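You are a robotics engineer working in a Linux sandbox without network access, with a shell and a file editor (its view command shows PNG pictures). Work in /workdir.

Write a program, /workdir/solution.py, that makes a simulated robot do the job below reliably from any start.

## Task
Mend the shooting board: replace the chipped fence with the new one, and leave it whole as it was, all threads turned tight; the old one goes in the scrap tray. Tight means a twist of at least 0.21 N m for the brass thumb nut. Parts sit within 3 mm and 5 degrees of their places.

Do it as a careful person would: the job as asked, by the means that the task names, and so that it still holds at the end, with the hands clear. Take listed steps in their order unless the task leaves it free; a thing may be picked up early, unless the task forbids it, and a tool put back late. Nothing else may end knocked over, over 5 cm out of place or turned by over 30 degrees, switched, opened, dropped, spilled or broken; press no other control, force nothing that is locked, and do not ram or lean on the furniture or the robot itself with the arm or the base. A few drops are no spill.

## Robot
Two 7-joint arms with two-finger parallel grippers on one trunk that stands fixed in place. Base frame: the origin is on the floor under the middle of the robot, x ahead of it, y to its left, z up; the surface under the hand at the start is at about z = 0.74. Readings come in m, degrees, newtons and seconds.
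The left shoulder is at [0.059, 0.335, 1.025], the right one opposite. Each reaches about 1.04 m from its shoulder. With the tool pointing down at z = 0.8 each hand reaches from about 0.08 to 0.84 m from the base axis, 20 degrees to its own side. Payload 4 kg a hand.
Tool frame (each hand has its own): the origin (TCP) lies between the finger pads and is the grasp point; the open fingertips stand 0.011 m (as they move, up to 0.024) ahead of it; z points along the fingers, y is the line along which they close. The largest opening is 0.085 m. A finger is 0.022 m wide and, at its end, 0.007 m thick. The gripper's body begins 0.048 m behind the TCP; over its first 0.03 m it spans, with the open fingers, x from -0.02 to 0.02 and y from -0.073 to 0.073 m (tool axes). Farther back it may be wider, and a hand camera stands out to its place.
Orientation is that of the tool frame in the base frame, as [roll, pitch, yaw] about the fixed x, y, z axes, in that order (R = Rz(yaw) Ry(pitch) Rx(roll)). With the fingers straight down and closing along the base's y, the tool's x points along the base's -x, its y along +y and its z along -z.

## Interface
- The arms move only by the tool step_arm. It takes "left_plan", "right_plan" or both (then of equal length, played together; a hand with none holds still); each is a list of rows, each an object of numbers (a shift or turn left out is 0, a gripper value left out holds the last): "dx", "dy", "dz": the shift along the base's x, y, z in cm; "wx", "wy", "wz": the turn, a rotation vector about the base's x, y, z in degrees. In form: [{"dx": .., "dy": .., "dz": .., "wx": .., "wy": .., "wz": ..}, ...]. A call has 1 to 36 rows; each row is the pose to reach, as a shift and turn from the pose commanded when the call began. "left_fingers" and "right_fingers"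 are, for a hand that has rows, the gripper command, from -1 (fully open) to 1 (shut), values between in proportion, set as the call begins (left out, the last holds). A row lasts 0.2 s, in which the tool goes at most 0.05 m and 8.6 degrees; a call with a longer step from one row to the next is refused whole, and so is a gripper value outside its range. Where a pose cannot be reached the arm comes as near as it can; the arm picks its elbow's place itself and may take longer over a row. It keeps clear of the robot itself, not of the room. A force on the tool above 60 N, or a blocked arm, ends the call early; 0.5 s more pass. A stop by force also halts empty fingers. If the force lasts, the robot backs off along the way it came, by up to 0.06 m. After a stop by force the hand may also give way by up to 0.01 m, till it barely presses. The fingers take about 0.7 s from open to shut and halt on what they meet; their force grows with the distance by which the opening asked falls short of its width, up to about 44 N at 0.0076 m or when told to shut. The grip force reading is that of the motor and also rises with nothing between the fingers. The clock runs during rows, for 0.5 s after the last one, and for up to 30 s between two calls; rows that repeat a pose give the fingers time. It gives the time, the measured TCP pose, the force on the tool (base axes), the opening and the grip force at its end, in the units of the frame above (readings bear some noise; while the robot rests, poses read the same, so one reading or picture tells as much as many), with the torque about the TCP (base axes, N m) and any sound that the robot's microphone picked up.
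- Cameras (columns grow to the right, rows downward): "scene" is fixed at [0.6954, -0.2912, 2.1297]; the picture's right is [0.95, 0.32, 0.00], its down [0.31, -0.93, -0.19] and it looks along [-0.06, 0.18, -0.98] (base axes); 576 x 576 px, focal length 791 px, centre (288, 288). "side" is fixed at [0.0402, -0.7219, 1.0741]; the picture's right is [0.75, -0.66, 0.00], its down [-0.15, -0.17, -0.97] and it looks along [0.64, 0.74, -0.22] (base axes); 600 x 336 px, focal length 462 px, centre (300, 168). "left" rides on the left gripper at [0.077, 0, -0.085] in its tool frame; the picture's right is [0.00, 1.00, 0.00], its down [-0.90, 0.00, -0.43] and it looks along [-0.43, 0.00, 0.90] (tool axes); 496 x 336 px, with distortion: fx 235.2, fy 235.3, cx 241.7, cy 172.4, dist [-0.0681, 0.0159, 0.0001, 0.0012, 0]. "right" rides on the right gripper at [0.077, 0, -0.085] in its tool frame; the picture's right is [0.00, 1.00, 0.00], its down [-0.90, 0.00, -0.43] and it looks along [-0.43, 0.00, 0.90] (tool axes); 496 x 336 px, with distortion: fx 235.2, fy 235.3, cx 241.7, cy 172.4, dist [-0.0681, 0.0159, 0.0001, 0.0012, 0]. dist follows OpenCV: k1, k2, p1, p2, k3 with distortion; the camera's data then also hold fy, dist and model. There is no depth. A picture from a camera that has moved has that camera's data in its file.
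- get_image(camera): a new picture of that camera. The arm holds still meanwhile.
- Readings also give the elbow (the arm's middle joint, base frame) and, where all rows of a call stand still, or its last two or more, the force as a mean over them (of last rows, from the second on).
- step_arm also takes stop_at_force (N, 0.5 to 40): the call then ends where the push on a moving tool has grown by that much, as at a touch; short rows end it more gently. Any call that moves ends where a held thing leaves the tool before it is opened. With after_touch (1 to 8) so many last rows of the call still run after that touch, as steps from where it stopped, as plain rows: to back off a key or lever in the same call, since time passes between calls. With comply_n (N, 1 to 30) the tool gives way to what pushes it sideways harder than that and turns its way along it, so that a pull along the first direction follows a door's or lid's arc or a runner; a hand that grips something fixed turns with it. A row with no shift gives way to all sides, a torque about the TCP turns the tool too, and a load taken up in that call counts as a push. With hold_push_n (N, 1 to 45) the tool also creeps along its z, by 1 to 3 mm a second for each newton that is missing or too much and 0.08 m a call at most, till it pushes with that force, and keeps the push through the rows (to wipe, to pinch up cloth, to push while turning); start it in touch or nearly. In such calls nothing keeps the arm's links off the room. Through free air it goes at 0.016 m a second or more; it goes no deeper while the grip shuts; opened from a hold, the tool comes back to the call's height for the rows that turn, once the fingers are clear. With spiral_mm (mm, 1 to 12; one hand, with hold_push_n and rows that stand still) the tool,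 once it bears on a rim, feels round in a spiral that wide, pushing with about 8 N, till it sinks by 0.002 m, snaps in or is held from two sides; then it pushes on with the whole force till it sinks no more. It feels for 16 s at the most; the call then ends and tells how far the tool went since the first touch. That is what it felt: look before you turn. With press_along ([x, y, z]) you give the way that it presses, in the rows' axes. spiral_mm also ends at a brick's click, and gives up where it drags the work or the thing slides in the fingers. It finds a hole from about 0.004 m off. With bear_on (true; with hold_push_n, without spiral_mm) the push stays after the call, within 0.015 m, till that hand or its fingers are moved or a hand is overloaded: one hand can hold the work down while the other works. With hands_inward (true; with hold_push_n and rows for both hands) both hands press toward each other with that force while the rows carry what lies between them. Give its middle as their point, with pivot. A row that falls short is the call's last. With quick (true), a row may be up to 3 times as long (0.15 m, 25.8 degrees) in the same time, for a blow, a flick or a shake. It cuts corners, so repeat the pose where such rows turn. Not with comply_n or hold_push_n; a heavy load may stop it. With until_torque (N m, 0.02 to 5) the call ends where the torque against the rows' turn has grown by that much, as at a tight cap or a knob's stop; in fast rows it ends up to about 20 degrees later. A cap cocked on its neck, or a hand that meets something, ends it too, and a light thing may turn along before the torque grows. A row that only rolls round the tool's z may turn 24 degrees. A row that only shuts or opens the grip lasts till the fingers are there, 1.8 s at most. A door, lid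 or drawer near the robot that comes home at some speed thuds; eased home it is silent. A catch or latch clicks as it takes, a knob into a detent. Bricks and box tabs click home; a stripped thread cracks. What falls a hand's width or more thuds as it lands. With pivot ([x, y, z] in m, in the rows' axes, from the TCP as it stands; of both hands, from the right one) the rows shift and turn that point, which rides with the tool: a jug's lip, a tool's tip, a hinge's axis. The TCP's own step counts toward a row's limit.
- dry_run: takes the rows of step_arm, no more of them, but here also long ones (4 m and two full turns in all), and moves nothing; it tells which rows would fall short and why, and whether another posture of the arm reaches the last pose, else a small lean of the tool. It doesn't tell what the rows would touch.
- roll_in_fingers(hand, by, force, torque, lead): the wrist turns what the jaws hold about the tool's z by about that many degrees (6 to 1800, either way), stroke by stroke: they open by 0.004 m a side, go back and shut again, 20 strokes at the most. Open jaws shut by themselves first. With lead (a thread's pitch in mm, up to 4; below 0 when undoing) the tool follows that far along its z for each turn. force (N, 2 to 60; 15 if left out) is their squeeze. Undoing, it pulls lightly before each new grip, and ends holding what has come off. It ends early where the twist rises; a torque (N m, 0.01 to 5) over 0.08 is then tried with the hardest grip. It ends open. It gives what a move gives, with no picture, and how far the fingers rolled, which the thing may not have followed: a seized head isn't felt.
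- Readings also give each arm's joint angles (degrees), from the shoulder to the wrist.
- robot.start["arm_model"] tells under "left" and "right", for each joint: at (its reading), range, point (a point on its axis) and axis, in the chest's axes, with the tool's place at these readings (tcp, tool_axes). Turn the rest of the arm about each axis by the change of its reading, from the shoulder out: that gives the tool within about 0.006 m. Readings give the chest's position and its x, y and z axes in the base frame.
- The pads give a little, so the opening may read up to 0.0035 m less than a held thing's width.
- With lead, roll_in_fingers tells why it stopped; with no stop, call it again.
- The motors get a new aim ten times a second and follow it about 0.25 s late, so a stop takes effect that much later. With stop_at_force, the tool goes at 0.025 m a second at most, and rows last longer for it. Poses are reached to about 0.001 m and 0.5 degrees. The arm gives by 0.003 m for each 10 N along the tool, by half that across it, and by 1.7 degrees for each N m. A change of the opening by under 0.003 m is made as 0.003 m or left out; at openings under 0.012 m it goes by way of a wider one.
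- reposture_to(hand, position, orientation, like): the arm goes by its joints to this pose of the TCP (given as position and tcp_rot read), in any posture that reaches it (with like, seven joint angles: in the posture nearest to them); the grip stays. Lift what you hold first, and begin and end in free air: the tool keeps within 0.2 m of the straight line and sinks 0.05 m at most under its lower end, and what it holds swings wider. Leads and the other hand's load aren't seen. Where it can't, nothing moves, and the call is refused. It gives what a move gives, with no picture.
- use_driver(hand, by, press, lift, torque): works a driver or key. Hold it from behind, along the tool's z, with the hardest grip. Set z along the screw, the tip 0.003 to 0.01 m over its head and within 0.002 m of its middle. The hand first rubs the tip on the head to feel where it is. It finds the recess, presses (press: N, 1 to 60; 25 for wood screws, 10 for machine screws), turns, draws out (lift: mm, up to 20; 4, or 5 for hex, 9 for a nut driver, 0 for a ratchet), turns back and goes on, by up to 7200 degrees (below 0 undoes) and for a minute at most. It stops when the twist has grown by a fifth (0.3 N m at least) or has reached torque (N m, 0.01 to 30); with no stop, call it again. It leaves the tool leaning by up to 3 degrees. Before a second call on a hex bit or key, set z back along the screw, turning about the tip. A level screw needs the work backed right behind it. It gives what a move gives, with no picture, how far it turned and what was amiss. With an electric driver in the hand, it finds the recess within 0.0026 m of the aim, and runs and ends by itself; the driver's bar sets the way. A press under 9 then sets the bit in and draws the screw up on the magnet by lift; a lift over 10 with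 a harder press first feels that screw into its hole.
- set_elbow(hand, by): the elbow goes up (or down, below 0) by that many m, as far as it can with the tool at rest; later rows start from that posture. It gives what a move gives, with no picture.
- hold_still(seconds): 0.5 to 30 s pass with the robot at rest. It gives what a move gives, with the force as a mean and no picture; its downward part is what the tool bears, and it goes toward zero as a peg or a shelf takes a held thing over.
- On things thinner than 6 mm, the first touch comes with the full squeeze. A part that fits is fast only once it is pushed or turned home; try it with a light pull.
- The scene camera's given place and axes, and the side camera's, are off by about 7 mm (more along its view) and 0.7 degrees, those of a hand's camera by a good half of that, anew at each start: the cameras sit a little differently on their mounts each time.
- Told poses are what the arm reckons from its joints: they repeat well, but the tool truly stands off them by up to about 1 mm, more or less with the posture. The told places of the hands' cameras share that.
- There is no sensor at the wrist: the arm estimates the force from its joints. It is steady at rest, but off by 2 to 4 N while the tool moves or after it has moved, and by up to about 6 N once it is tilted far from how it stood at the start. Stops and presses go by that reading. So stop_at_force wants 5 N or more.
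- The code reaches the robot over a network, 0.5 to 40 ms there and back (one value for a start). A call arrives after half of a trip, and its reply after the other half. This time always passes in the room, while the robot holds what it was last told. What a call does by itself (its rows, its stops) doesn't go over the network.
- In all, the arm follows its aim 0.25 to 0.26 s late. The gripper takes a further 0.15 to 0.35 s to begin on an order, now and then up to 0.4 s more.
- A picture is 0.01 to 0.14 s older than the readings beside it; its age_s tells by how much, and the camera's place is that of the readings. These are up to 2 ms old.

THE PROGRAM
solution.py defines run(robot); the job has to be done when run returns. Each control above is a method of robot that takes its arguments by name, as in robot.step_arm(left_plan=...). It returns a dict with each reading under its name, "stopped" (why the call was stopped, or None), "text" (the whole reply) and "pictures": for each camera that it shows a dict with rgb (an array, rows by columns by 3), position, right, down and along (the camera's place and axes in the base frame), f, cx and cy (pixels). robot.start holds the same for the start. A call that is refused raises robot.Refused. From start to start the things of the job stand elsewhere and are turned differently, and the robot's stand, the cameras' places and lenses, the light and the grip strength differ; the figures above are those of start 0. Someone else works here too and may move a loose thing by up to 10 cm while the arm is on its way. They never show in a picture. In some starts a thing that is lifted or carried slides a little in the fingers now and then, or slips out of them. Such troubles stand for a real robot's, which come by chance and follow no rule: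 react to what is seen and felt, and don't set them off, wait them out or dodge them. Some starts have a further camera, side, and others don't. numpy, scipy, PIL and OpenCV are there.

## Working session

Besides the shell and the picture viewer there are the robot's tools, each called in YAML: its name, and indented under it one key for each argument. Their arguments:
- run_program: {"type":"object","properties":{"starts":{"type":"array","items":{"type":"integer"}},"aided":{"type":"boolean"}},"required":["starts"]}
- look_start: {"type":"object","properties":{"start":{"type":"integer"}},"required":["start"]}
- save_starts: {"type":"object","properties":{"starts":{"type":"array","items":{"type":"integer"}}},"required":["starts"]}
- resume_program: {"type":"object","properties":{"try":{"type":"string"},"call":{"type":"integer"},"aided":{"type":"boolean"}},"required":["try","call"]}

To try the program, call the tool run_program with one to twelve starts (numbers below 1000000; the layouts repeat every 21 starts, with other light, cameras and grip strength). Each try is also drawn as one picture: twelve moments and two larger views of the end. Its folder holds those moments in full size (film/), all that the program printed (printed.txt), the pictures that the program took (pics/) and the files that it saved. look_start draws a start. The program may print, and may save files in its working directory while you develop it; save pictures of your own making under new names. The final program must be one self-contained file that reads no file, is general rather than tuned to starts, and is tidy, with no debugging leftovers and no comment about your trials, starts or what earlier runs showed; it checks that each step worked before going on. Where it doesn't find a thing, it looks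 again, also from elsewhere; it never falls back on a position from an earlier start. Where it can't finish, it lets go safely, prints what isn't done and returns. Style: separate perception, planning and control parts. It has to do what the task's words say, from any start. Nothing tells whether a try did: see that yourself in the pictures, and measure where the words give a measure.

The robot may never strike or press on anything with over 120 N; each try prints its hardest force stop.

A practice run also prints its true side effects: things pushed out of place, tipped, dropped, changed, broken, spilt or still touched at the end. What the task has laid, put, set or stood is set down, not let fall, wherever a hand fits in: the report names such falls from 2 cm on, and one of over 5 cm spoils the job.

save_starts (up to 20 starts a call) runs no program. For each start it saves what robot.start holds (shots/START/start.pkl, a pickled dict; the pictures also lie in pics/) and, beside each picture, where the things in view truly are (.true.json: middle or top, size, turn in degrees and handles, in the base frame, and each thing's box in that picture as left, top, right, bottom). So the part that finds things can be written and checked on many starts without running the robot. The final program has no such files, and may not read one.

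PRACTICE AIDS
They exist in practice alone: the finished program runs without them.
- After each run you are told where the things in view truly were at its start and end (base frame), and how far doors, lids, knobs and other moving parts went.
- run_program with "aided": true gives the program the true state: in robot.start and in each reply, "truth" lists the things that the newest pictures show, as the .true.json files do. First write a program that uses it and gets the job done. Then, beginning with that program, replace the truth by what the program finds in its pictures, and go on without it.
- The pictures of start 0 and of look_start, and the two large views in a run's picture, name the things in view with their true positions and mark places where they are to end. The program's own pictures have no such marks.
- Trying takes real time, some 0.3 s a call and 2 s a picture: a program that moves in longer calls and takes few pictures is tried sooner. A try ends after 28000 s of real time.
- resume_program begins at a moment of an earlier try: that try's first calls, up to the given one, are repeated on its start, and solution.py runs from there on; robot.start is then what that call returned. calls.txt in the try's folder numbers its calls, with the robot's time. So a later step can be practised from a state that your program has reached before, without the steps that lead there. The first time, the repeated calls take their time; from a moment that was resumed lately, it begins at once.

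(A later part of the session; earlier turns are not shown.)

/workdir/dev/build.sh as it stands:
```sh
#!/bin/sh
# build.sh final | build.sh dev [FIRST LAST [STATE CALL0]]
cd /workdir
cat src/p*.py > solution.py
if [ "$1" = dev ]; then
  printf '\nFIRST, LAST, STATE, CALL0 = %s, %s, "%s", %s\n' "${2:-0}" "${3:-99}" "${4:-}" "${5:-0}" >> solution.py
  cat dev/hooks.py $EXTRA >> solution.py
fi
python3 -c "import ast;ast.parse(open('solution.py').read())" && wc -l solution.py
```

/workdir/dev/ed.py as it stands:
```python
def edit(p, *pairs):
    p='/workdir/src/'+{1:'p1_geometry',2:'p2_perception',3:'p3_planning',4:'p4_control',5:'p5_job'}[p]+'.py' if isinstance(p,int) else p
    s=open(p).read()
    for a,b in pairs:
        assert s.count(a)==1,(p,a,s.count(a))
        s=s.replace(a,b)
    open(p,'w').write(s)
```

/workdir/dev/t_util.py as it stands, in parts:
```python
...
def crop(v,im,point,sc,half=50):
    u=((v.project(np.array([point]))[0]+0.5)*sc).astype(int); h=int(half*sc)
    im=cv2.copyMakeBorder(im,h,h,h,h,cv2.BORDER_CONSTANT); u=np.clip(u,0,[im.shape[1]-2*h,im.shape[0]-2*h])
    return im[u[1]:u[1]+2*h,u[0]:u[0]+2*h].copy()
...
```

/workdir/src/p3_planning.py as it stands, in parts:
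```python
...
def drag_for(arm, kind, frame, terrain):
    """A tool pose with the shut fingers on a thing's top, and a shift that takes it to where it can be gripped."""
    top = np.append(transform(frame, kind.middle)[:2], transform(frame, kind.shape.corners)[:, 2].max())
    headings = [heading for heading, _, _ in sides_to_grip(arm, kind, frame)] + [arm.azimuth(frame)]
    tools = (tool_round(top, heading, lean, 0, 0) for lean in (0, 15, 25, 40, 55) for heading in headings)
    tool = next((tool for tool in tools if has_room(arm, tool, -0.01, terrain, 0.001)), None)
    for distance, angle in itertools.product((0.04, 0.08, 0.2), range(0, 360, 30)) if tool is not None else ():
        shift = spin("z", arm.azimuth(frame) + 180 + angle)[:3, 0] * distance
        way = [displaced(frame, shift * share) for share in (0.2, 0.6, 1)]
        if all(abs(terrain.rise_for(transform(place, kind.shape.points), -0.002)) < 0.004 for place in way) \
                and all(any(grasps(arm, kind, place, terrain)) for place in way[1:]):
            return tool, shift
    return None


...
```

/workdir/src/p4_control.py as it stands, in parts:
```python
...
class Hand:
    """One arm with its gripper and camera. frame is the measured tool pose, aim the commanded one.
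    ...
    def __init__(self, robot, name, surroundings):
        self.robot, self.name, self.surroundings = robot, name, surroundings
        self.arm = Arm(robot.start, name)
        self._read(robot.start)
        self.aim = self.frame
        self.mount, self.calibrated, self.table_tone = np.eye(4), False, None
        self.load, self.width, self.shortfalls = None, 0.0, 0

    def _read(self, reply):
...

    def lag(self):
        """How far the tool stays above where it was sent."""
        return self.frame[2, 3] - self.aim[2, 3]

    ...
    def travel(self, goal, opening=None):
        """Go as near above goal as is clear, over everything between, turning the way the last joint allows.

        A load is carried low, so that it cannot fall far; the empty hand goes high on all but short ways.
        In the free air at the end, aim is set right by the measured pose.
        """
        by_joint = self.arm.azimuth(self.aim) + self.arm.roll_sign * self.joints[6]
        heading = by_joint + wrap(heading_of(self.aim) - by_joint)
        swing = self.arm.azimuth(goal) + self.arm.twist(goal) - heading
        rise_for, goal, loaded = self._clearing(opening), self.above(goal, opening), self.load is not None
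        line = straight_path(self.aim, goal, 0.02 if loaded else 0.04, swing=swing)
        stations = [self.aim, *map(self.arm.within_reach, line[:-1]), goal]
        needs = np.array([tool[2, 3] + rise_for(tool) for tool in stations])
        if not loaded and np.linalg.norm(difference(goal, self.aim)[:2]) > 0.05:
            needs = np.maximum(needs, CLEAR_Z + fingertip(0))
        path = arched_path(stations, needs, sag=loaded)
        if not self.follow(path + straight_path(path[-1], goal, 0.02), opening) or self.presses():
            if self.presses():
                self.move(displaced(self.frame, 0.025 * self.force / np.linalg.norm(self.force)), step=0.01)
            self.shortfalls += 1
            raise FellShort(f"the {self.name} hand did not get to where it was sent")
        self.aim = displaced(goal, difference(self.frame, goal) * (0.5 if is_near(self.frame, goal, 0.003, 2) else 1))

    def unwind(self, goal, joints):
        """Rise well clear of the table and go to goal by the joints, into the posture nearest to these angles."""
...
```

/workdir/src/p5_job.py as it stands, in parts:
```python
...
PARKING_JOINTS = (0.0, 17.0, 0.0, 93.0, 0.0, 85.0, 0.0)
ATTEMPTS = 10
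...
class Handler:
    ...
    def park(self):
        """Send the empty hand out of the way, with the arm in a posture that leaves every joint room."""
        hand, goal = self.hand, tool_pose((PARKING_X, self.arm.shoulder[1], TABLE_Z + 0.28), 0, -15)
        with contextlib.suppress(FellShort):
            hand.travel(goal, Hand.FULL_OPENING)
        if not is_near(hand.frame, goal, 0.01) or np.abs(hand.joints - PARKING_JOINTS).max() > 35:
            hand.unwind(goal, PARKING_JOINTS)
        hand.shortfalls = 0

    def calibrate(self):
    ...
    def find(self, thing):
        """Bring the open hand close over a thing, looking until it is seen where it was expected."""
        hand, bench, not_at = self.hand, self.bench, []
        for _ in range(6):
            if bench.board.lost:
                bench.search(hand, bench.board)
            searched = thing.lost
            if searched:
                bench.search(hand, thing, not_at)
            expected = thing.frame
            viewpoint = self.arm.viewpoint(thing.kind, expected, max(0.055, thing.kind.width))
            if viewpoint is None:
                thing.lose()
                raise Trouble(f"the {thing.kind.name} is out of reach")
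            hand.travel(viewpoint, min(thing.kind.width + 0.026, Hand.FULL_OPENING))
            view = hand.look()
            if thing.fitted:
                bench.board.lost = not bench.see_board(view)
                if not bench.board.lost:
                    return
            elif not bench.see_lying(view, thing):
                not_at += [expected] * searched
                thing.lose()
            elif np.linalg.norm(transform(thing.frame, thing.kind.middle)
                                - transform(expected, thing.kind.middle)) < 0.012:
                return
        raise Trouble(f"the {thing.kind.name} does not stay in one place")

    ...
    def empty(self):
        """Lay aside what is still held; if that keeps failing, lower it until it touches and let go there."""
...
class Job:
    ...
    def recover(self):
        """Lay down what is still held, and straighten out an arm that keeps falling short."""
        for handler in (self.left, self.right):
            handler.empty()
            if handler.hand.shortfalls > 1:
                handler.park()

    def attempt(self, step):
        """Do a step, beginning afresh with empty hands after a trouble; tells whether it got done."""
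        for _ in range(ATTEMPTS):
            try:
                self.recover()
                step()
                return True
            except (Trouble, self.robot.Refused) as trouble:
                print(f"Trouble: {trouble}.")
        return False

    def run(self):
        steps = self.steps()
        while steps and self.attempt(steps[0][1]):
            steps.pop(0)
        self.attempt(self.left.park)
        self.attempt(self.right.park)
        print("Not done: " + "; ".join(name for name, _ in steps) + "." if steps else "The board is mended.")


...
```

```bash
cd /workdir; cat > /tmp/e.py <<'EOF'
exec(open('/workdir/dev/ed.py').read())
edit(3,('-0.002)) < 0.004 for place in way)','-0.002)) < 0.006 for place in way)'))
edit(4,
('''        self.load, self.width, self.shortfalls = None, 0.0, 0
''','''        self.load, self.width = None, 0.0
'''),
('''            self.shortfalls += 1
''',''),
('''    def lag(self):''','''    def wrist_is_over(self):
        """Whether the wrist has swung into its mirror posture, in which the last joint has little room."""
        return self.joints[5] < 0

    def lag(self):'''),
)
edit(5,
('''            hand.unwind(goal, PARKING_JOINTS)
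        hand.shortfalls = 0
''','''            with contextlib.suppress(FellShort, hand.robot.Refused):
                hand.unwind(goal, PARKING_JOINTS)
'''),
('''            hand.travel(viewpoint, min(thing.kind.width + 0.026, Hand.FULL_OPENING))
''','''            opening = min(thing.kind.width + 0.026, Hand.FULL_OPENING)
            hand.travel(viewpoint, opening)
            if hand.wrist_is_over():
                self.park()
                hand.travel(viewpoint, opening)
'''),
('''        """Lay down what is still held, and straighten out an arm that keeps falling short."""
        for handler in (self.left, self.right):
            handler.empty()
            if handler.hand.shortfalls > 1:
                handler.park()
''','''        """Lay down what is still held and bring both arms back to rest."""
        for handler in (self.left, self.right):
            handler.empty()
            handler.park()
'''),
('''        for _ in range(ATTEMPTS):
            try:
                self.recover()
                step()
''','''        for failures in range(ATTEMPTS):
            try:
                if failures:
                    self.recover()
                step()
'''),
('''        self.attempt(self.left.park)
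        self.attempt(self.right.park)
''','''        self.attempt(self.recover)
'''),
)
EOF
python3 /tmp/e.py; cat dev/hooks.py; cat dev/x_inject.py
```

```text
# ---------------- development hooks ----------------
import pickle, sys, time as _time, traceback
_LOG = open('log.txt', 'w', buffering=1)
def _log(*a): print(*a, file=_LOG)
def _r(v, n=1): return np.round(np.asarray(v, float), n).tolist()
_MM = np.repeat([1e3, 1], 3)
class _Rec:
    def __init__(s, robot):
        s._robot = robot; s.start = robot.start; s.Refused = robot.Refused; s.n = CALL0; s.last = robot.start; s.truth = []; s.job = None
    def step_arm(s, **kw):
        s.n += 1
        o = s._robot.step_arm(**kw); s.last = o; return o
    def reposture_to(s, **kw):
        s.n += 1
        o = s._robot.reposture_to(**kw); s.last = o; _log(f'{s.n:4d} REPOSTURE', o['text'][:150].replace('\n', ' '), o[kw['hand'] + '_joint angles']); return o
    def get_image(s, **kw):
        s.n += 1
        o = s._robot.get_image(**kw); s.truth = o.get('truth', [])
        pickle.dump((o, s.last, _state(s.job)), open(f'p{s.n:04d}_{kw["camera"]}.pkl', 'wb'))
        _log(f'{s.n:4d} PIC', kw['camera'], ' '.join(f"{t['name'].split()[-1] if 'fence' not in t['name'] else t['name'][:3]}{_r(np.array(t['centre'])*1e3,0)}/{t['yaw']:.0f}/{t['tilt']}".replace('.0','').replace(' ','') for t in s.truth if 'centre' in t and 'leaf' not in t['name']))
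        return o
def _state(job):
    H = (job.left.hand, job.right.hand)
    car = {id(job.bench.board): 'board', id(H[0]): 'left', id(H[1]): 'right'}
    return dict(things=[(car.get(id(t.carrier)), t.local, t.lost, t.fitted) for t in job.bench.things],
                hands={h.name: (h.aim, h.mount, h.calibrated, None if h.load is None else job.bench.things.index(h.load), h.width) for h in H})
def _restore(job, st):
    car = {'board': job.bench.board, 'left': job.left.hand, 'right': job.right.hand, None: None}
    for t, (c, l, lost, fitted) in zip(job.bench.things, st['things']): t.carrier, t.local, t.lost, t.fitted = car[c], l, lost, fitted
    for h in (job.left.hand, job.right.hand):
        h.aim, h.mount, h.calibrated, i, h.width = st['hands'][h.name]; h.load = None if i is None else job.bench.things[i]
_follow = Hand.follow
def _f(self, path, opening=None, **o):
    who = '<'.join(f.name for f in traceback.extract_stack()[-2:-5:-1])
    try: return _follow(self, path, opening, **o)
    finally:
        R = self.robot; L = R.last; h = self.name
        _log(f"{R.n:4d} {L['time']:.0f}s {h[0]} {who} n{len(path)} p{_r(place_of(self.frame)*1e3)} h{heading_of(self.frame):.0f} e{_r(difference(self.frame, self.aim)*_MM)} F{_r(self.force)} Tz{self.torque[2]} o{self.opening*1e3:.1f}/{L[h+'_gripper_force']:.0f} q{[int(q) for q in L[h+'_joint angles']]}".replace(', ', ','), L.get('heard') or '', (L['stopped'] or '')[:110])
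Hand.follow = _f
_fit = fit_pose
def fit_pose(view, kind, guess, spread, others=(), **k):
    F = _fit(view, kind, guess, spread, others, **k)
    who = traceback.extract_stack()[-2].name
    if not who.startswith('<') and who != 'discover':
        _log(f"       fit {who} {_fs(kind, F)} d{_r(difference(F.frame, guess)*_MM)}".replace(', ', ','))
    return F
def _fs(kind, F):
    if F.frame is None: return kind.name + ' none'
    return f"{kind.name} s{F.support:.2f} c{F.colour:.2f}/{F.spill:.2f} m{_r(transform(F.frame, UP*kind.height/2)*1e3)} y{yaw_of(F.frame):.1f} t{tilt_of(F.frame):.0f}".replace(', ', ',')
_disc = discover
def discover(view, kind, others):
    t = _time.time(); F = _disc(view, kind, others); _log(f"       discover {_fs(kind, F)} {_time.time()-t:.1f}s"); return F
_cal = calibrate_mount
def calibrate_mount(*a):
    m, b, mis = _cal(*a); _log('       mount', _r(difference(m, np.eye(4))*_MM, 2), _r(place_of(b)*1e3), round(yaw_of(b), 2), 'misfit', round(mis, 1)); return m, b, mis
_attempt = Job.attempt
def _a(self, step):
    R = self.robot
    def wrapped():
        pickle.dump(_state(self), open(f'state{R.n:04d}.pkl', 'wb'))
        name = next((n for n, s in self._steps if s == step), 'other')
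        _log(f'==== {name} at call {R.n} t={R.last["time"]:.0f} real={_time.time()-_T0:.0f}')
        try: return step()
        except Exception as e: _log('!!!!', repr(e)); raise
    return _attempt(self, wrapped)
Job.attempt = _a
_T0 = _time.time()
def run(robot):
    R = _Rec(robot); job = R.job = Job(R)
    if STATE: _restore(job, pickle.load(open(STATE, 'rb')) if 'state' in STATE else pickle.load(open(STATE, 'rb'))[2])
    job._steps = job.steps()[FIRST:LAST]
    job.steps = lambda: list(job._steps)
    (globals().get('special') or Job.run)(job)
    print('sim', R.last['time'], 'calls', R.n, 'real', round(_time.time() - _T0))

import zlib
_INJ = {}
_f2 = Hand.follow
def _inject(self, path, opening=None, **o):
    R = self.robot
    if 'rng' not in _INJ: _INJ['rng'] = np.random.default_rng(zlib.crc32(R.start['pictures']['scene']['rgb'].tobytes()))
    rng = _INJ['rng']
    who = [f.name for f in traceback.extract_stack()[-2:-5:-1]]
    if self.load is not None and (who[0] == 'travel' and len(path) > 3 and rng.random() < 0.42 or who[:2] == ['move', 'lift'] and rng.random() < 0.08) and _INJ.get(id(self.load), 0) < 3:
        _INJ[id(self.load)] = _INJ.get(id(self.load), 0) + 1
        k = int(rng.integers(1, len(path))) if len(path) > 1 else 1
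        load = self.load
        if k > 1 and not _f2(self, path[:k - 1], **o): return False
        _log('#### injected drop of', load.kind.name, who)
        self.load = None
        _f2(self, path[k - 1:k + 2], self.width + 0.02)
        load.lose()
        raise Trouble('INJECTED ' + load.kind.name)
    return _f2(self, path, opening, **o)
Hand.follow = _inject
```

```bash
cd /workdir; dev/build.sh dev 7 99 /workdir/runs/026_start55/state0350.pkl 350
```

```text
1864 solution.py
```

resume_program:
  try: "026_start55"
  call: 350
  aided: true

```text
start 55: the program ran to its end; ended at 1192 s after 305 calls; force stops 0; side effects: none; picture: runs/029_start55/film.png
truly, at the start (base frame, m): new fence middle [0.597, -0.207, 0.752], turned 91.0 degrees; clamping bar middle [0.67, -0.035, 0.803], turned -90.0 degrees; brass thumb nut middle [0.62, -0.035, 0.818], turned -90.0 degrees; brass thumb nut middle [0.72, -0.035, 0.818], turned -90.0 degrees; chipped fence middle [0.67, -0.035, 0.784], turned -90.0 degrees; scrap tray top [0.645, 0.297, 0.746], turned -90.0 degrees; shooting board middle [0.64, 0.035, 0.781], turned -90.0 degrees; scrap tray middle [0.645, 0.297, 0.756], turned -90.0 degrees
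truly, at the end (base frame, m): new fence middle [0.669, -0.035, 0.784], turned 90.0 degrees; clamping bar middle [0.669, -0.035, 0.803], turned 90.0 degrees; brass thumb nut middle [0.619, -0.036, 0.818], turned 9.0 degrees; brass thumb nut middle [0.719, -0.036, 0.818], turned -44.0 degrees; chipped fence middle [0.646, 0.297, 0.758], turned -90.0 degrees; scrap tray top [0.645, 0.297, 0.746], turned -90.0 degrees; scrap tray middle [0.645, 0.297, 0.756], turned -90.0 degrees
Trouble: the fingers met something on their way down.
The board is mended.
sim 1191.6 calls 655 real 589
```

```bash
cd /workdir; dev/build.sh dev 9 99 /workdir/runs/026_start38/state0435.pkl 435
```

```text
1864 solution.py
```

resume_program:
  try: "026_start38"
  call: 435
  aided: true

```text
start 38: the program ran to its end; ended at 1020 s after 110 calls; force stops 0; side effects: none; picture: runs/030_start38/film.png
truly, at the start (base frame, m): new fence middle [0.671, -0.325, 0.752], turned 111.0 degrees; clamping bar middle [0.67, -0.135, 0.803], turned -90.0 degrees; brass thumb nut middle [0.62, -0.135, 0.818], turned -90.0 degrees; brass thumb nut middle [0.72, -0.135, 0.818], turned -90.0 degrees; chipped fence middle [0.67, -0.135, 0.784], turned -90.0 degrees; scrap tray top [0.645, 0.197, 0.746], turned -90.0 degrees; scrap tray middle [0.645, 0.197, 0.756], turned -90.0 degrees; shooting board middle [0.64, -0.065, 0.781], turned -90.0 degrees
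truly, at the end (base frame, m): new fence middle [0.667, -0.136, 0.784], turned 89.0 degrees; clamping bar middle [0.666, -0.137, 0.803], turned 90.0 degrees; brass thumb nut middle [0.617, -0.136, 0.818], turned -139.0 degrees; brass thumb nut middle [0.717, -0.137, 0.818], turned -51.0 degrees; chipped fence middle [0.645, 0.196, 0.758], turned -90.0 degrees; scrap tray top [0.645, 0.197, 0.746], turned -90.0 degrees; scrap tray middle [0.645, 0.197, 0.756], turned -90.0 degrees
The board is mended.
sim 1020.3 calls 545 real 888
```

```bash
cd /workdir; dev/build.sh final; cp -r src old/src_031
```

```text
1786 solution.py
```

run_program:
  starts: [100,101,102,103,104,105,106,107,108,109,110,111]

```text
start 100: the program ran to its end; ended at 975 s after 550 calls; force stops 0; side effects: none; picture: runs/031_start100/film.png
truly, at the start (base frame, m): new fence middle [0.723, -0.474, 0.752], turned 140.0 degrees; clamping bar middle [0.72, -0.185, 0.803], turned -90.0 degrees; brass thumb nut middle [0.67, -0.185, 0.818], turned -90.0 degrees; brass thumb nut middle [0.77, -0.185, 0.818], turned -90.0 degrees; chipped fence middle [0.72, -0.185, 0.784], turned -90.0 degrees; scrap tray top [0.695, 0.147, 0.746], turned -90.0 degrees; shooting board middle [0.69, -0.115, 0.781], turned -90.0 degrees; scrap tray middle [0.695, 0.147, 0.756], turned -90.0 degrees
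truly, at the end (base frame, m): new fence middle [0.72, -0.185, 0.784], turned 90.0 degrees; clamping bar middle [0.72, -0.186, 0.803], turned -90.0 degrees; brass thumb nut middle [0.67, -0.185, 0.818], turned 5.0 degrees; brass thumb nut middle [0.77, -0.185, 0.818], turned -104.0 degrees; chipped fence middle [0.695, 0.146, 0.758], turned -90.0 degrees; scrap tray top [0.695, 0.147, 0.746], turned -90.0 degrees
Trouble: the thumb nut left the fingers.
The board is mended.

start 101: the program ran to its end; ended at 911 s after 492 calls; force stops 0; side effects: none; picture: runs/031_start101/film.png
truly, at the start (base frame, m): new fence middle [0.671, -0.325, 0.752], turned 111.0 degrees; clamping bar middle [0.67, -0.135, 0.803], turned -90.0 degrees; brass thumb nut middle [0.62, -0.135, 0.818], turned -90.0 degrees; brass thumb nut middle [0.72, -0.135, 0.818], turned -90.0 degrees; chipped fence middle [0.67, -0.135, 0.784], turned -90.0 degrees; scrap tray top [0.645, 0.197, 0.746], turned -90.0 degrees; scrap tray middle [0.645, 0.197, 0.756], turned -90.0 degrees; shooting board middle [0.64, -0.065, 0.781], turned -90.0 degrees
truly, at the end (base frame, m): new fence middle [0.669, -0.136, 0.784], turned 90.0 degrees; clamping bar middle [0.669, -0.136, 0.803], turned -90.0 degrees; brass thumb nut middle [0.619, -0.136, 0.818], turned 6.0 degrees; brass thumb nut middle [0.719, -0.136, 0.818], turned -90.0 degrees; chipped fence middle [0.646, 0.197, 0.758], turned -90.0 degrees; scrap tray top [0.645, 0.197, 0.746], turned -90.0 degrees; scrap tray middle [0.645, 0.197, 0.756], turned -90.0 degrees
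The board is mended.

start 102: the program ran to its end; ended at 858 s after 462 calls; force stops 0; side effects: none; picture: runs/031_start102/film.png
truly, at the start (base frame, m): new fence middle [0.575, -0.316, 0.752], turned 35.0 degrees; clamping bar middle [0.62, -0.085, 0.803], turned -90.0 degrees; brass thumb nut middle [0.57, -0.085, 0.818], turned -90.0 degrees; brass thumb nut middle [0.67, -0.085, 0.818], turned -90.0 degrees; chipped fence middle [0.62, -0.085, 0.784], turned -90.0 degrees; scrap tray top [0.595, 0.247, 0.746], turned -90.0 degrees; shooting board middle [0.59, -0.015, 0.781], turned -90.0 degrees; scrap tray middle [0.595, 0.247, 0.756], turned -90.0 degrees
truly, at the end (base frame, m): new fence middle [0.619, -0.087, 0.784], turned 90.0 degrees; clamping bar middle [0.619, -0.087, 0.803], turned -91.0 degrees; brass thumb nut middle [0.568, -0.086, 0.818], turned 5.0 degrees; brass thumb nut middle [0.668, -0.087, 0.818], turned 8.0 degrees; chipped fence middle [0.595, 0.246, 0.758], turned -90.0 degrees; scrap tray top [0.595, 0.247, 0.746], turned -90.0 degrees; scrap tray middle [0.595, 0.247, 0.756], turned -90.0 degrees
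The board is mended.

start 103: the program ran to its end; ended at 868 s after 466 calls; force stops 0; side effects: none; picture: runs/031_start103/film.png
truly, at the start (base frame, m): new fence middle [0.469, -0.213, 0.752], turned 76.0 degrees; clamping bar middle [0.62, -0.035, 0.803], turned -90.0 degrees; brass thumb nut middle [0.57, -0.035, 0.818], turned -90.0 degrees; brass thumb nut middle [0.67, -0.035, 0.818], turned -90.0 degrees; chipped fence middle [0.62, -0.035, 0.784], turned -90.0 degrees; scrap tray top [0.595, 0.297, 0.746], turned -90.0 degrees; scrap tray middle [0.595, 0.297, 0.756], turned -90.0 degrees; shooting board middle [0.59, 0.035, 0.781], turned -90.0 degrees; shooting board leaflet middle [0.857, 0.105, 0.873], turned -90.0 degrees
truly, at the end (base frame, m): new fence middle [0.62, -0.035, 0.784], turned 90.0 degrees; clamping bar middle [0.621, -0.035, 0.803], turned -90.0 degrees; brass thumb nut middle [0.57, -0.035, 0.818], turned 5.0 degrees; brass thumb nut middle [0.67, -0.035, 0.818], turned 12.0 degrees; chipped fence middle [0.595, 0.297, 0.758], turned -90.0 degrees; scrap tray top [0.595, 0.297, 0.746], turned -90.0 degrees; scrap tray middle [0.595, 0.297, 0.756], turned -90.0 degrees
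Trouble: the chipped fence left the fingers.
The board is mended.

start 104: the program ran to its end; ended at 940 s after 524 calls; force stops 0; side effects: none; picture: runs/031_start104/film.png
truly, at the start (base frame, m): new fence middle [0.748, -0.388, 0.752], turned -145.0 degrees; clamping bar middle [0.72, -0.135, 0.803], turned -90.0 degrees; brass thumb nut middle [0.67, -0.135, 0.818], turned -90.0 degrees; brass thumb nut middle [0.77, -0.135, 0.818], turned -90.0 degrees; chipped fence middle [0.72, -0.135, 0.784], turned -90.0 degrees; scrap tray top [0.695, 0.197, 0.746], turned -90.0 degrees; scrap tray middle [0.695, 0.197, 0.756], turned -90.0 degrees; shooting board middle [0.69, -0.065, 0.781], turned -90.0 degrees
truly, at the end (base frame, m): new fence middle [0.721, -0.135, 0.784], turned -90.0 degrees; clamping bar middle [0.721, -0.135, 0.803], turned -90.0 degrees; brass thumb nut middle [0.671, -0.135, 0.818], turned 9.0 degrees; brass thumb nut middle [0.771, -0.135, 0.818], turned -53.0 degrees; chipped fence middle [0.695, 0.197, 0.758], turned -90.0 degrees; scrap tray top [0.695, 0.197, 0.746], turned -90.0 degrees; scrap tray middle [0.695, 0.197, 0.756], turned -90.0 degrees
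The board is mended.

start 105: the program ran to its end; ended at 931 s after 504 calls; force stops 0; side effects: none; picture: runs/031_start105/film.png
truly, at the start (base frame, m): new fence middle [0.644, -0.346, 0.752], turned -10.0 degrees; clamping bar middle [0.67, -0.085, 0.803], turned -90.0 degrees; brass thumb nut middle [0.62, -0.085, 0.818], turned -90.0 degrees; brass thumb nut middle [0.72, -0.085, 0.818], turned -90.0 degrees; chipped fence middle [0.67, -0.085, 0.784], turned -90.0 degrees; scrap tray top [0.645, 0.247, 0.746], turned -90.0 degrees; shooting board middle [0.64, -0.015, 0.781], turned -90.0 degrees; scrap tray middle [0.645, 0.247, 0.756], turned -90.0 degrees
truly, at the end (base frame, m): new fence middle [0.671, -0.085, 0.784], turned 90.0 degrees; clamping bar middle [0.672, -0.085, 0.803], turned -90.0 degrees; brass thumb nut middle [0.621, -0.085, 0.818], turned 12.0 degrees; brass thumb nut middle [0.721, -0.085, 0.818], turned 43.0 degrees; chipped fence middle [0.645, 0.247, 0.758], turned -90.0 degrees; scrap tray top [0.645, 0.247, 0.746], turned -90.0 degrees; scrap tray middle [0.645, 0.247, 0.756], turned -90.0 degrees
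The board is mended.

start 106: the program ran to its end; ended at 871 s after 465 calls; force stops 0; side effects: none; picture: runs/031_start106/film.png
truly, at the start (base frame, m): new fence middle [0.751, -0.366, 0.752], turned -26.0 degrees; clamping bar middle [0.67, -0.135, 0.803], turned -90.0 degrees; brass thumb nut middle [0.62, -0.135, 0.818], turned -90.0 degrees; brass thumb nut middle [0.72, -0.135, 0.818], turned -90.0 degrees; chipped fence middle [0.67, -0.135, 0.784], turned -90.0 degrees; scrap tray top [0.645, 0.197, 0.746], turned -90.0 degrees; scrap tray middle [0.645, 0.197, 0.756], turned -90.0 degrees; shooting board middle [0.64, -0.065, 0.781], turned -90.0 degrees; shooting board leaflet middle [0.901, -0.038, 0.873], turned -86.0 degrees
truly, at the end (base frame, m): new fence middle [0.67, -0.135, 0.784], turned -90.0 degrees; clamping bar middle [0.671, -0.135, 0.803], turned -90.0 degrees; brass thumb nut middle [0.62, -0.135, 0.818], turned 11.0 degrees; brass thumb nut middle [0.72, -0.135, 0.818], turned -22.0 degrees; chipped fence middle [0.645, 0.197, 0.758], turned -90.0 degrees; scrap tray top [0.645, 0.197, 0.746], turned -90.0 degrees; scrap tray middle [0.645, 0.197, 0.756], turned -90.0 degrees
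The board is mended.

start 107: the program ran to its end; ended at 874 s after 469 calls; force stops 0; side effects: none; picture: runs/031_start107/film.png
truly, at the start (base frame, m): new fence middle [0.532, -0.393, 0.752], turned -137.0 degrees; clamping bar middle [0.62, -0.135, 0.803], turned -90.0 degrees; brass thumb nut middle [0.57, -0.135, 0.818], turned -90.0 degrees; brass thumb nut middle [0.67, -0.135, 0.818], turned -90.0 degrees; chipped fence middle [0.62, -0.135, 0.784], turned -90.0 degrees; scrap tray top [0.595, 0.197, 0.746], turned -90.0 degrees; scrap tray middle [0.595, 0.197, 0.756], turned -90.0 degrees; shooting board middle [0.59, -0.065, 0.781], turned -90.0 degrees; shooting board leaflet middle [0.825, -0.089, 0.873], turned -90.0 degrees
truly, at the end (base frame, m): new fence middle [0.619, -0.136, 0.784], turned -90.0 degrees; clamping bar middle [0.619, -0.135, 0.803], turned -90.0 degrees; brass thumb nut middle [0.569, -0.135, 0.818], turned 12.0 degrees; brass thumb nut middle [0.669, -0.136, 0.818], turned 9.0 degrees; chipped fence middle [0.595, 0.197, 0.758], turned -90.0 degrees; scrap tray top [0.595, 0.197, 0.746], turned -90.0 degrees; scrap tray middle [0.595, 0.197, 0.756], turned -90.0 degrees; shooting board middle [0.59, -0.065, 0.781], turned -90.0 degrees
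The board is mended.

start 108: the program ran to its end; ended at 983 s after 573 calls; force stops 0; side effects: none; picture: runs/031_start108/film.png
truly, at the start (base frame, m): new fence middle [0.747, -0.285, 0.752], turned -112.0 degrees; clamping bar middle [0.72, -0.085, 0.803], turned -90.0 degrees; brass thumb nut middle [0.67, -0.085, 0.818], turned -90.0 degrees; brass thumb nut middle [0.77, -0.085, 0.818], turned -90.0 degrees; chipped fence middle [0.72, -0.085, 0.784], turned -90.0 degrees; scrap tray top [0.695, 0.247, 0.746], turned -90.0 degrees; scrap tray middle [0.695, 0.247, 0.756], turned -90.0 degrees; shooting board middle [0.69, -0.015, 0.781], turned -90.0 degrees
truly, at the end (base frame, m): new fence middle [0.719, -0.086, 0.784], turned -90.0 degrees; clamping bar middle [0.72, -0.085, 0.803], turned -90.0 degrees; brass thumb nut middle [0.669, -0.086, 0.818], turned 10.0 degrees; brass thumb nut middle [0.769, -0.086, 0.818], turned -18.0 degrees; chipped fence middle [0.696, 0.247, 0.758], turned -90.0 degrees; scrap tray top [0.695, 0.247, 0.746], turned -90.0 degrees; scrap tray middle [0.695, 0.247, 0.756], turned -90.0 degrees
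The board is mended.

start 109: the program ran to its end; ended at 854 s after 461 calls; force stops 0; side effects: none; picture: runs/031_start109/film.png
truly, at the start (base frame, m): new fence middle [0.457, -0.234, 0.752], turned -60.0 degrees; clamping bar middle [0.62, -0.035, 0.803], turned -90.0 degrees; brass thumb nut middle [0.57, -0.035, 0.818], turned -90.0 degrees; brass thumb nut middle [0.67, -0.035, 0.818], turned -90.0 degrees; chipped fence middle [0.62, -0.035, 0.784], turned -90.0 degrees; scrap tray top [0.595, 0.297, 0.746], turned -90.0 degrees; shooting board middle [0.59, 0.035, 0.781], turned -90.0 degrees; scrap tray middle [0.595, 0.297, 0.756], turned -90.0 degrees
truly, at the end (base frame, m): new fence middle [0.618, -0.036, 0.784], turned -90.0 degrees; clamping bar middle [0.619, -0.037, 0.803], turned -91.0 degrees; brass thumb nut middle [0.568, -0.036, 0.818], turned 7.0 degrees; brass thumb nut middle [0.668, -0.037, 0.818], turned 11.0 degrees; chipped fence middle [0.595, 0.297, 0.758], turned -90.0 degrees; scrap tray top [0.595, 0.297, 0.746], turned -90.0 degrees; scrap tray middle [0.595, 0.297, 0.756], turned -90.0 degrees
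The board is mended.

start 110: the program ran to its end; ended at 838 s after 435 calls; force stops 0; side effects: none; picture: runs/031_start110/film.png
truly, at the start (base frame, m): new fence middle [0.557, -0.276, 0.752], turned 65.0 degrees; clamping bar middle [0.62, -0.035, 0.803], turned -90.0 degrees; brass thumb nut middle [0.57, -0.035, 0.818], turned -90.0 degrees; brass thumb nut middle [0.67, -0.035, 0.818], turned -90.0 degrees; chipped fence middle [0.62, -0.035, 0.784], turned -90.0 degrees; scrap tray top [0.595, 0.297, 0.746], turned -90.0 degrees; scrap tray middle [0.595, 0.297, 0.756], turned -90.0 degrees; shooting board middle [0.59, 0.035, 0.781], turned -90.0 degrees
truly, at the end (base frame, m): new fence middle [0.618, -0.037, 0.784], turned 90.0 degrees; clamping bar middle [0.619, -0.036, 0.803], turned -90.0 degrees; brass thumb nut middle [0.569, -0.036, 0.818], turned 5.0 degrees; brass thumb nut middle [0.669, -0.036, 0.818], turned 8.0 degrees; chipped fence middle [0.594, 0.297, 0.758], turned -90.0 degrees; scrap tray top [0.595, 0.297, 0.746], turned -90.0 degrees; scrap tray middle [0.595, 0.297, 0.756], turned -90.0 degrees
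The board is mended.

start 111: the program ran to its end; ended at 926 s after 518 calls; force stops 0; side effects: none; picture: runs/031_start111/film.png
truly, at the start (base frame, m): new fence middle [0.617, -0.373, 0.752], turned 32.0 degrees; clamping bar middle [0.72, -0.135, 0.803], turned -90.0 degrees; brass thumb nut middle [0.67, -0.135, 0.818], turned -90.0 degrees; brass thumb nut middle [0.77, -0.135, 0.818], turned -90.0 degrees; chipped fence middle [0.72, -0.135, 0.784], turned -90.0 degrees; scrap tray top [0.695, 0.197, 0.746], turned -90.0 degrees; scrap tray middle [0.695, 0.197, 0.756], turned -90.0 degrees; shooting board middle [0.69, -0.065, 0.781], turned -90.0 degrees
truly, at the end (base frame, m): new fence middle [0.72, -0.134, 0.784], turned 90.0 degrees; clamping bar middle [0.72, -0.135, 0.803], turned -90.0 degrees; brass thumb nut middle [0.67, -0.135, 0.818], turned 7.0 degrees; brass thumb nut middle [0.77, -0.135, 0.818], turned -52.0 degrees; chipped fence middle [0.695, 0.197, 0.758], turned -90.0 degrees; scrap tray top [0.695, 0.197, 0.746], turned -90.0 degrees; scrap tray middle [0.695, 0.197, 0.756], turned -90.0 degrees
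The board is mended.
```

View /workdir/runs/031_start103/film.png

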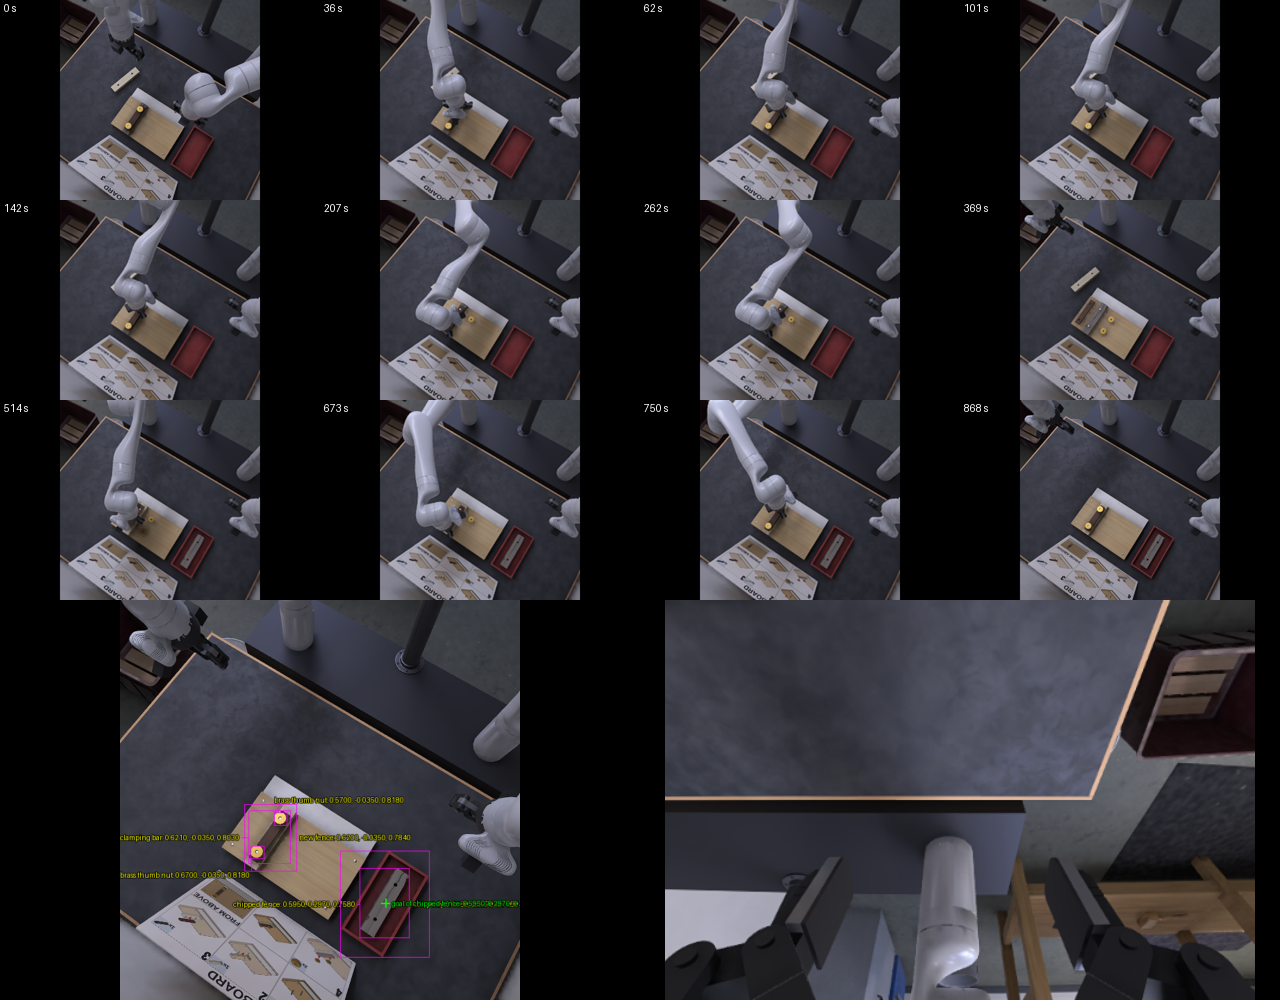

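```bash
cd /workdir; ls runs/031_start103 runs/031_start103/pics | head -80; cat runs/031_start103/printed.txt
```

```text
runs/031_start103:
calls.txt
film
film.png
pics
printed.txt
solution.py

runs/031_start103/pics:
000_left.json
000_left.png
000_right.json
000_right.png
000_scene.json
000_scene.png
000_side.json
000_side.png
006_right.json
006_right.png
009_right.json
009_right.png
011_right.json
011_right.png
014_right.json
014_right.png
017_right.json
017_right.png
019_right.json
019_right.png
021_right.json
021_right.png
085_right.json
085_right.png
087_right.json
087_right.png
095_right.json
095_right.png
097_right.json
097_right.png
152_right.json
152_right.png
154_right.json
154_right.png
161_right.json
161_right.png
163_right.json
163_right.png
170_right.json
170_right.png
172_right.json
172_right.png
180_right.json
180_right.png
182_right.json
182_right.png
194_right.json
194_right.png
196_right.json
196_right.png
198_right.json
198_right.png
204_right.json
204_right.png
207_right.json
207_right.png
214_right.json
214_right.png
217_left.json
217_left.png
219_left.json
219_left.png
222_left.json
222_left.png
224_left.json
224_left.png
226_left.json
226_left.png
228_left.json
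228_left.png
234_left.json
Trouble: the chipped fence left the fingers.
The board is mended.
```

```bash
cd /workdir; python3 - <<'EOF'
from PIL import Image
a=Image.open('runs/031_start103/pics/000_scene.png'); b=Image.open('runs/031_start103/pics/000_side.png')
print(a.size,b.size)
a=a.rotate(210,expand=False,resample=Image.BICUBIC).resize((1100,1100),Image.LANCZOS).crop((100,0,1100,600))
b=b.resize((1000,int(1000*b.size[1]/b.size[0])),Image.LANCZOS)
s=Image.new('RGB',(1000,600+b.size[1])); s.paste(a,(0,0)); s.paste(b,(0,600)); s.save('out/a.png')
EOF
```

```text
(576, 576) (600, 336)
```

View /workdir/out/a.png

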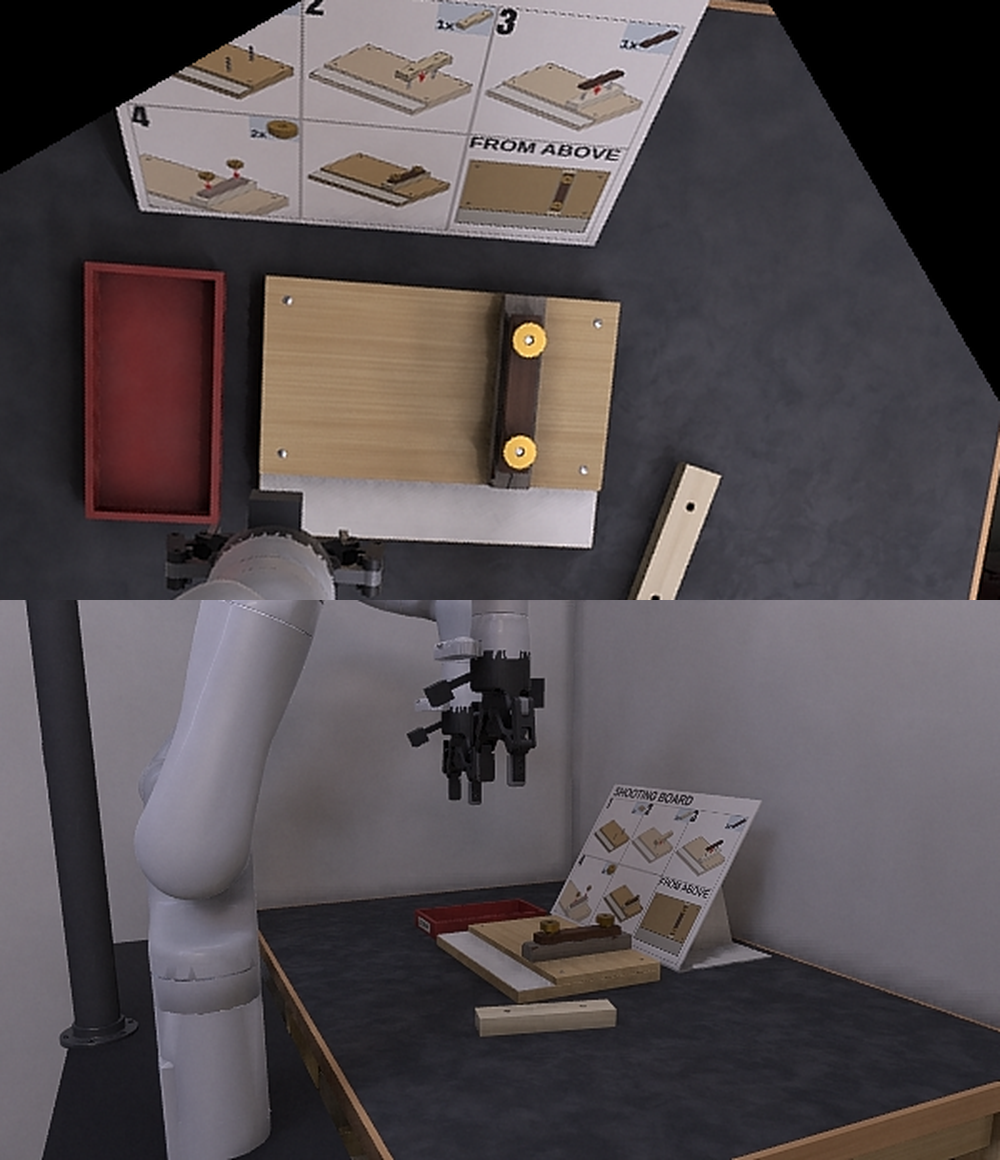

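```bash
cd /workdir; head -30 dev/x_look.py dev/x_short.py | cut -c1-200; cat dev/sum.sh; EXTRA=dev/x_inject.py dev/build.sh dev
```

```text
==> dev/x_look.py <==
def special(job):
    R=job.robot; h=job.left.hand
    h.aim=displaced(h.frame,np.array([0.6435,0.2462,0.786])-place_of(h.frame))
    job.bench.see_load(h.look(),h)
    job.left.lift()
    floor = raised(job.bench.tray.frame, TRAY_FLOOR)
    print(job.bench.see_sides(job.left.carry_over(floor), job.bench.tray))
    job.left.set_down(floor)
    print(job.bench.is_in_tray(job.bench.old))
    job._steps=job._steps[1:]
    job.run()

==> dev/x_short.py <==
def special(job):
    R=job.robot; h=job.left.hand
    def show(): 
        t=R.last['text']; print('TEXT',t[:420].replace('\n',' | ')); print({k:v for k,v in R.last.items() if k in('stopped',)}, [k for k in R.last if not k.startswith(('left','right'))])
    h.travel(tool_pose((0.51,-0.05,1.07),0,25)); show()
    try: h.travel(tool_pose((0.33,-0.1,1.07),0,25))
    except Trouble as e: print(e)
    show()
    h.move(raised(h.aim,0.01)); show()
    h.travel(tool_pose((0.45,0.25,0.80),0),0.0)
    h.move(tool_pose((0.45,0.25,0.76),0)); show()
    h.move(tool_pose((0.45,0.25,0.742),0),step=0.002); show()
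    h.move(tool_pose((0.45,0.25,0.738),0),step=0.002); show()
    h.move(raised(h.aim,0.03)); show()
    h.move(tool_pose((0.90,0.25,0.9),0)); show()
    h.move(tool_pose((0.60,0.25,0.9),0)); show()
#!/bin/sh
# sum.sh RUNPREFIX: troubles per start, with step and call
for d in /workdir/runs/$1_*; do
  echo "$(basename $d): $(awk '/^====/{step=$0; sub(/^==== /,"",step); sub(/ at call.*/,"",step)} $1 ~ /^[0-9]+$/{n=$1} /^!!!!/{t=$0; sub(/^!!!! /,"",t); printf "[%s @%s %s] ", step, n, t}' $d/log.txt | sed "s/Trouble//g; s/screw on and tighten/tighten/g; s/the //g")"
done
1885 solution.py
```

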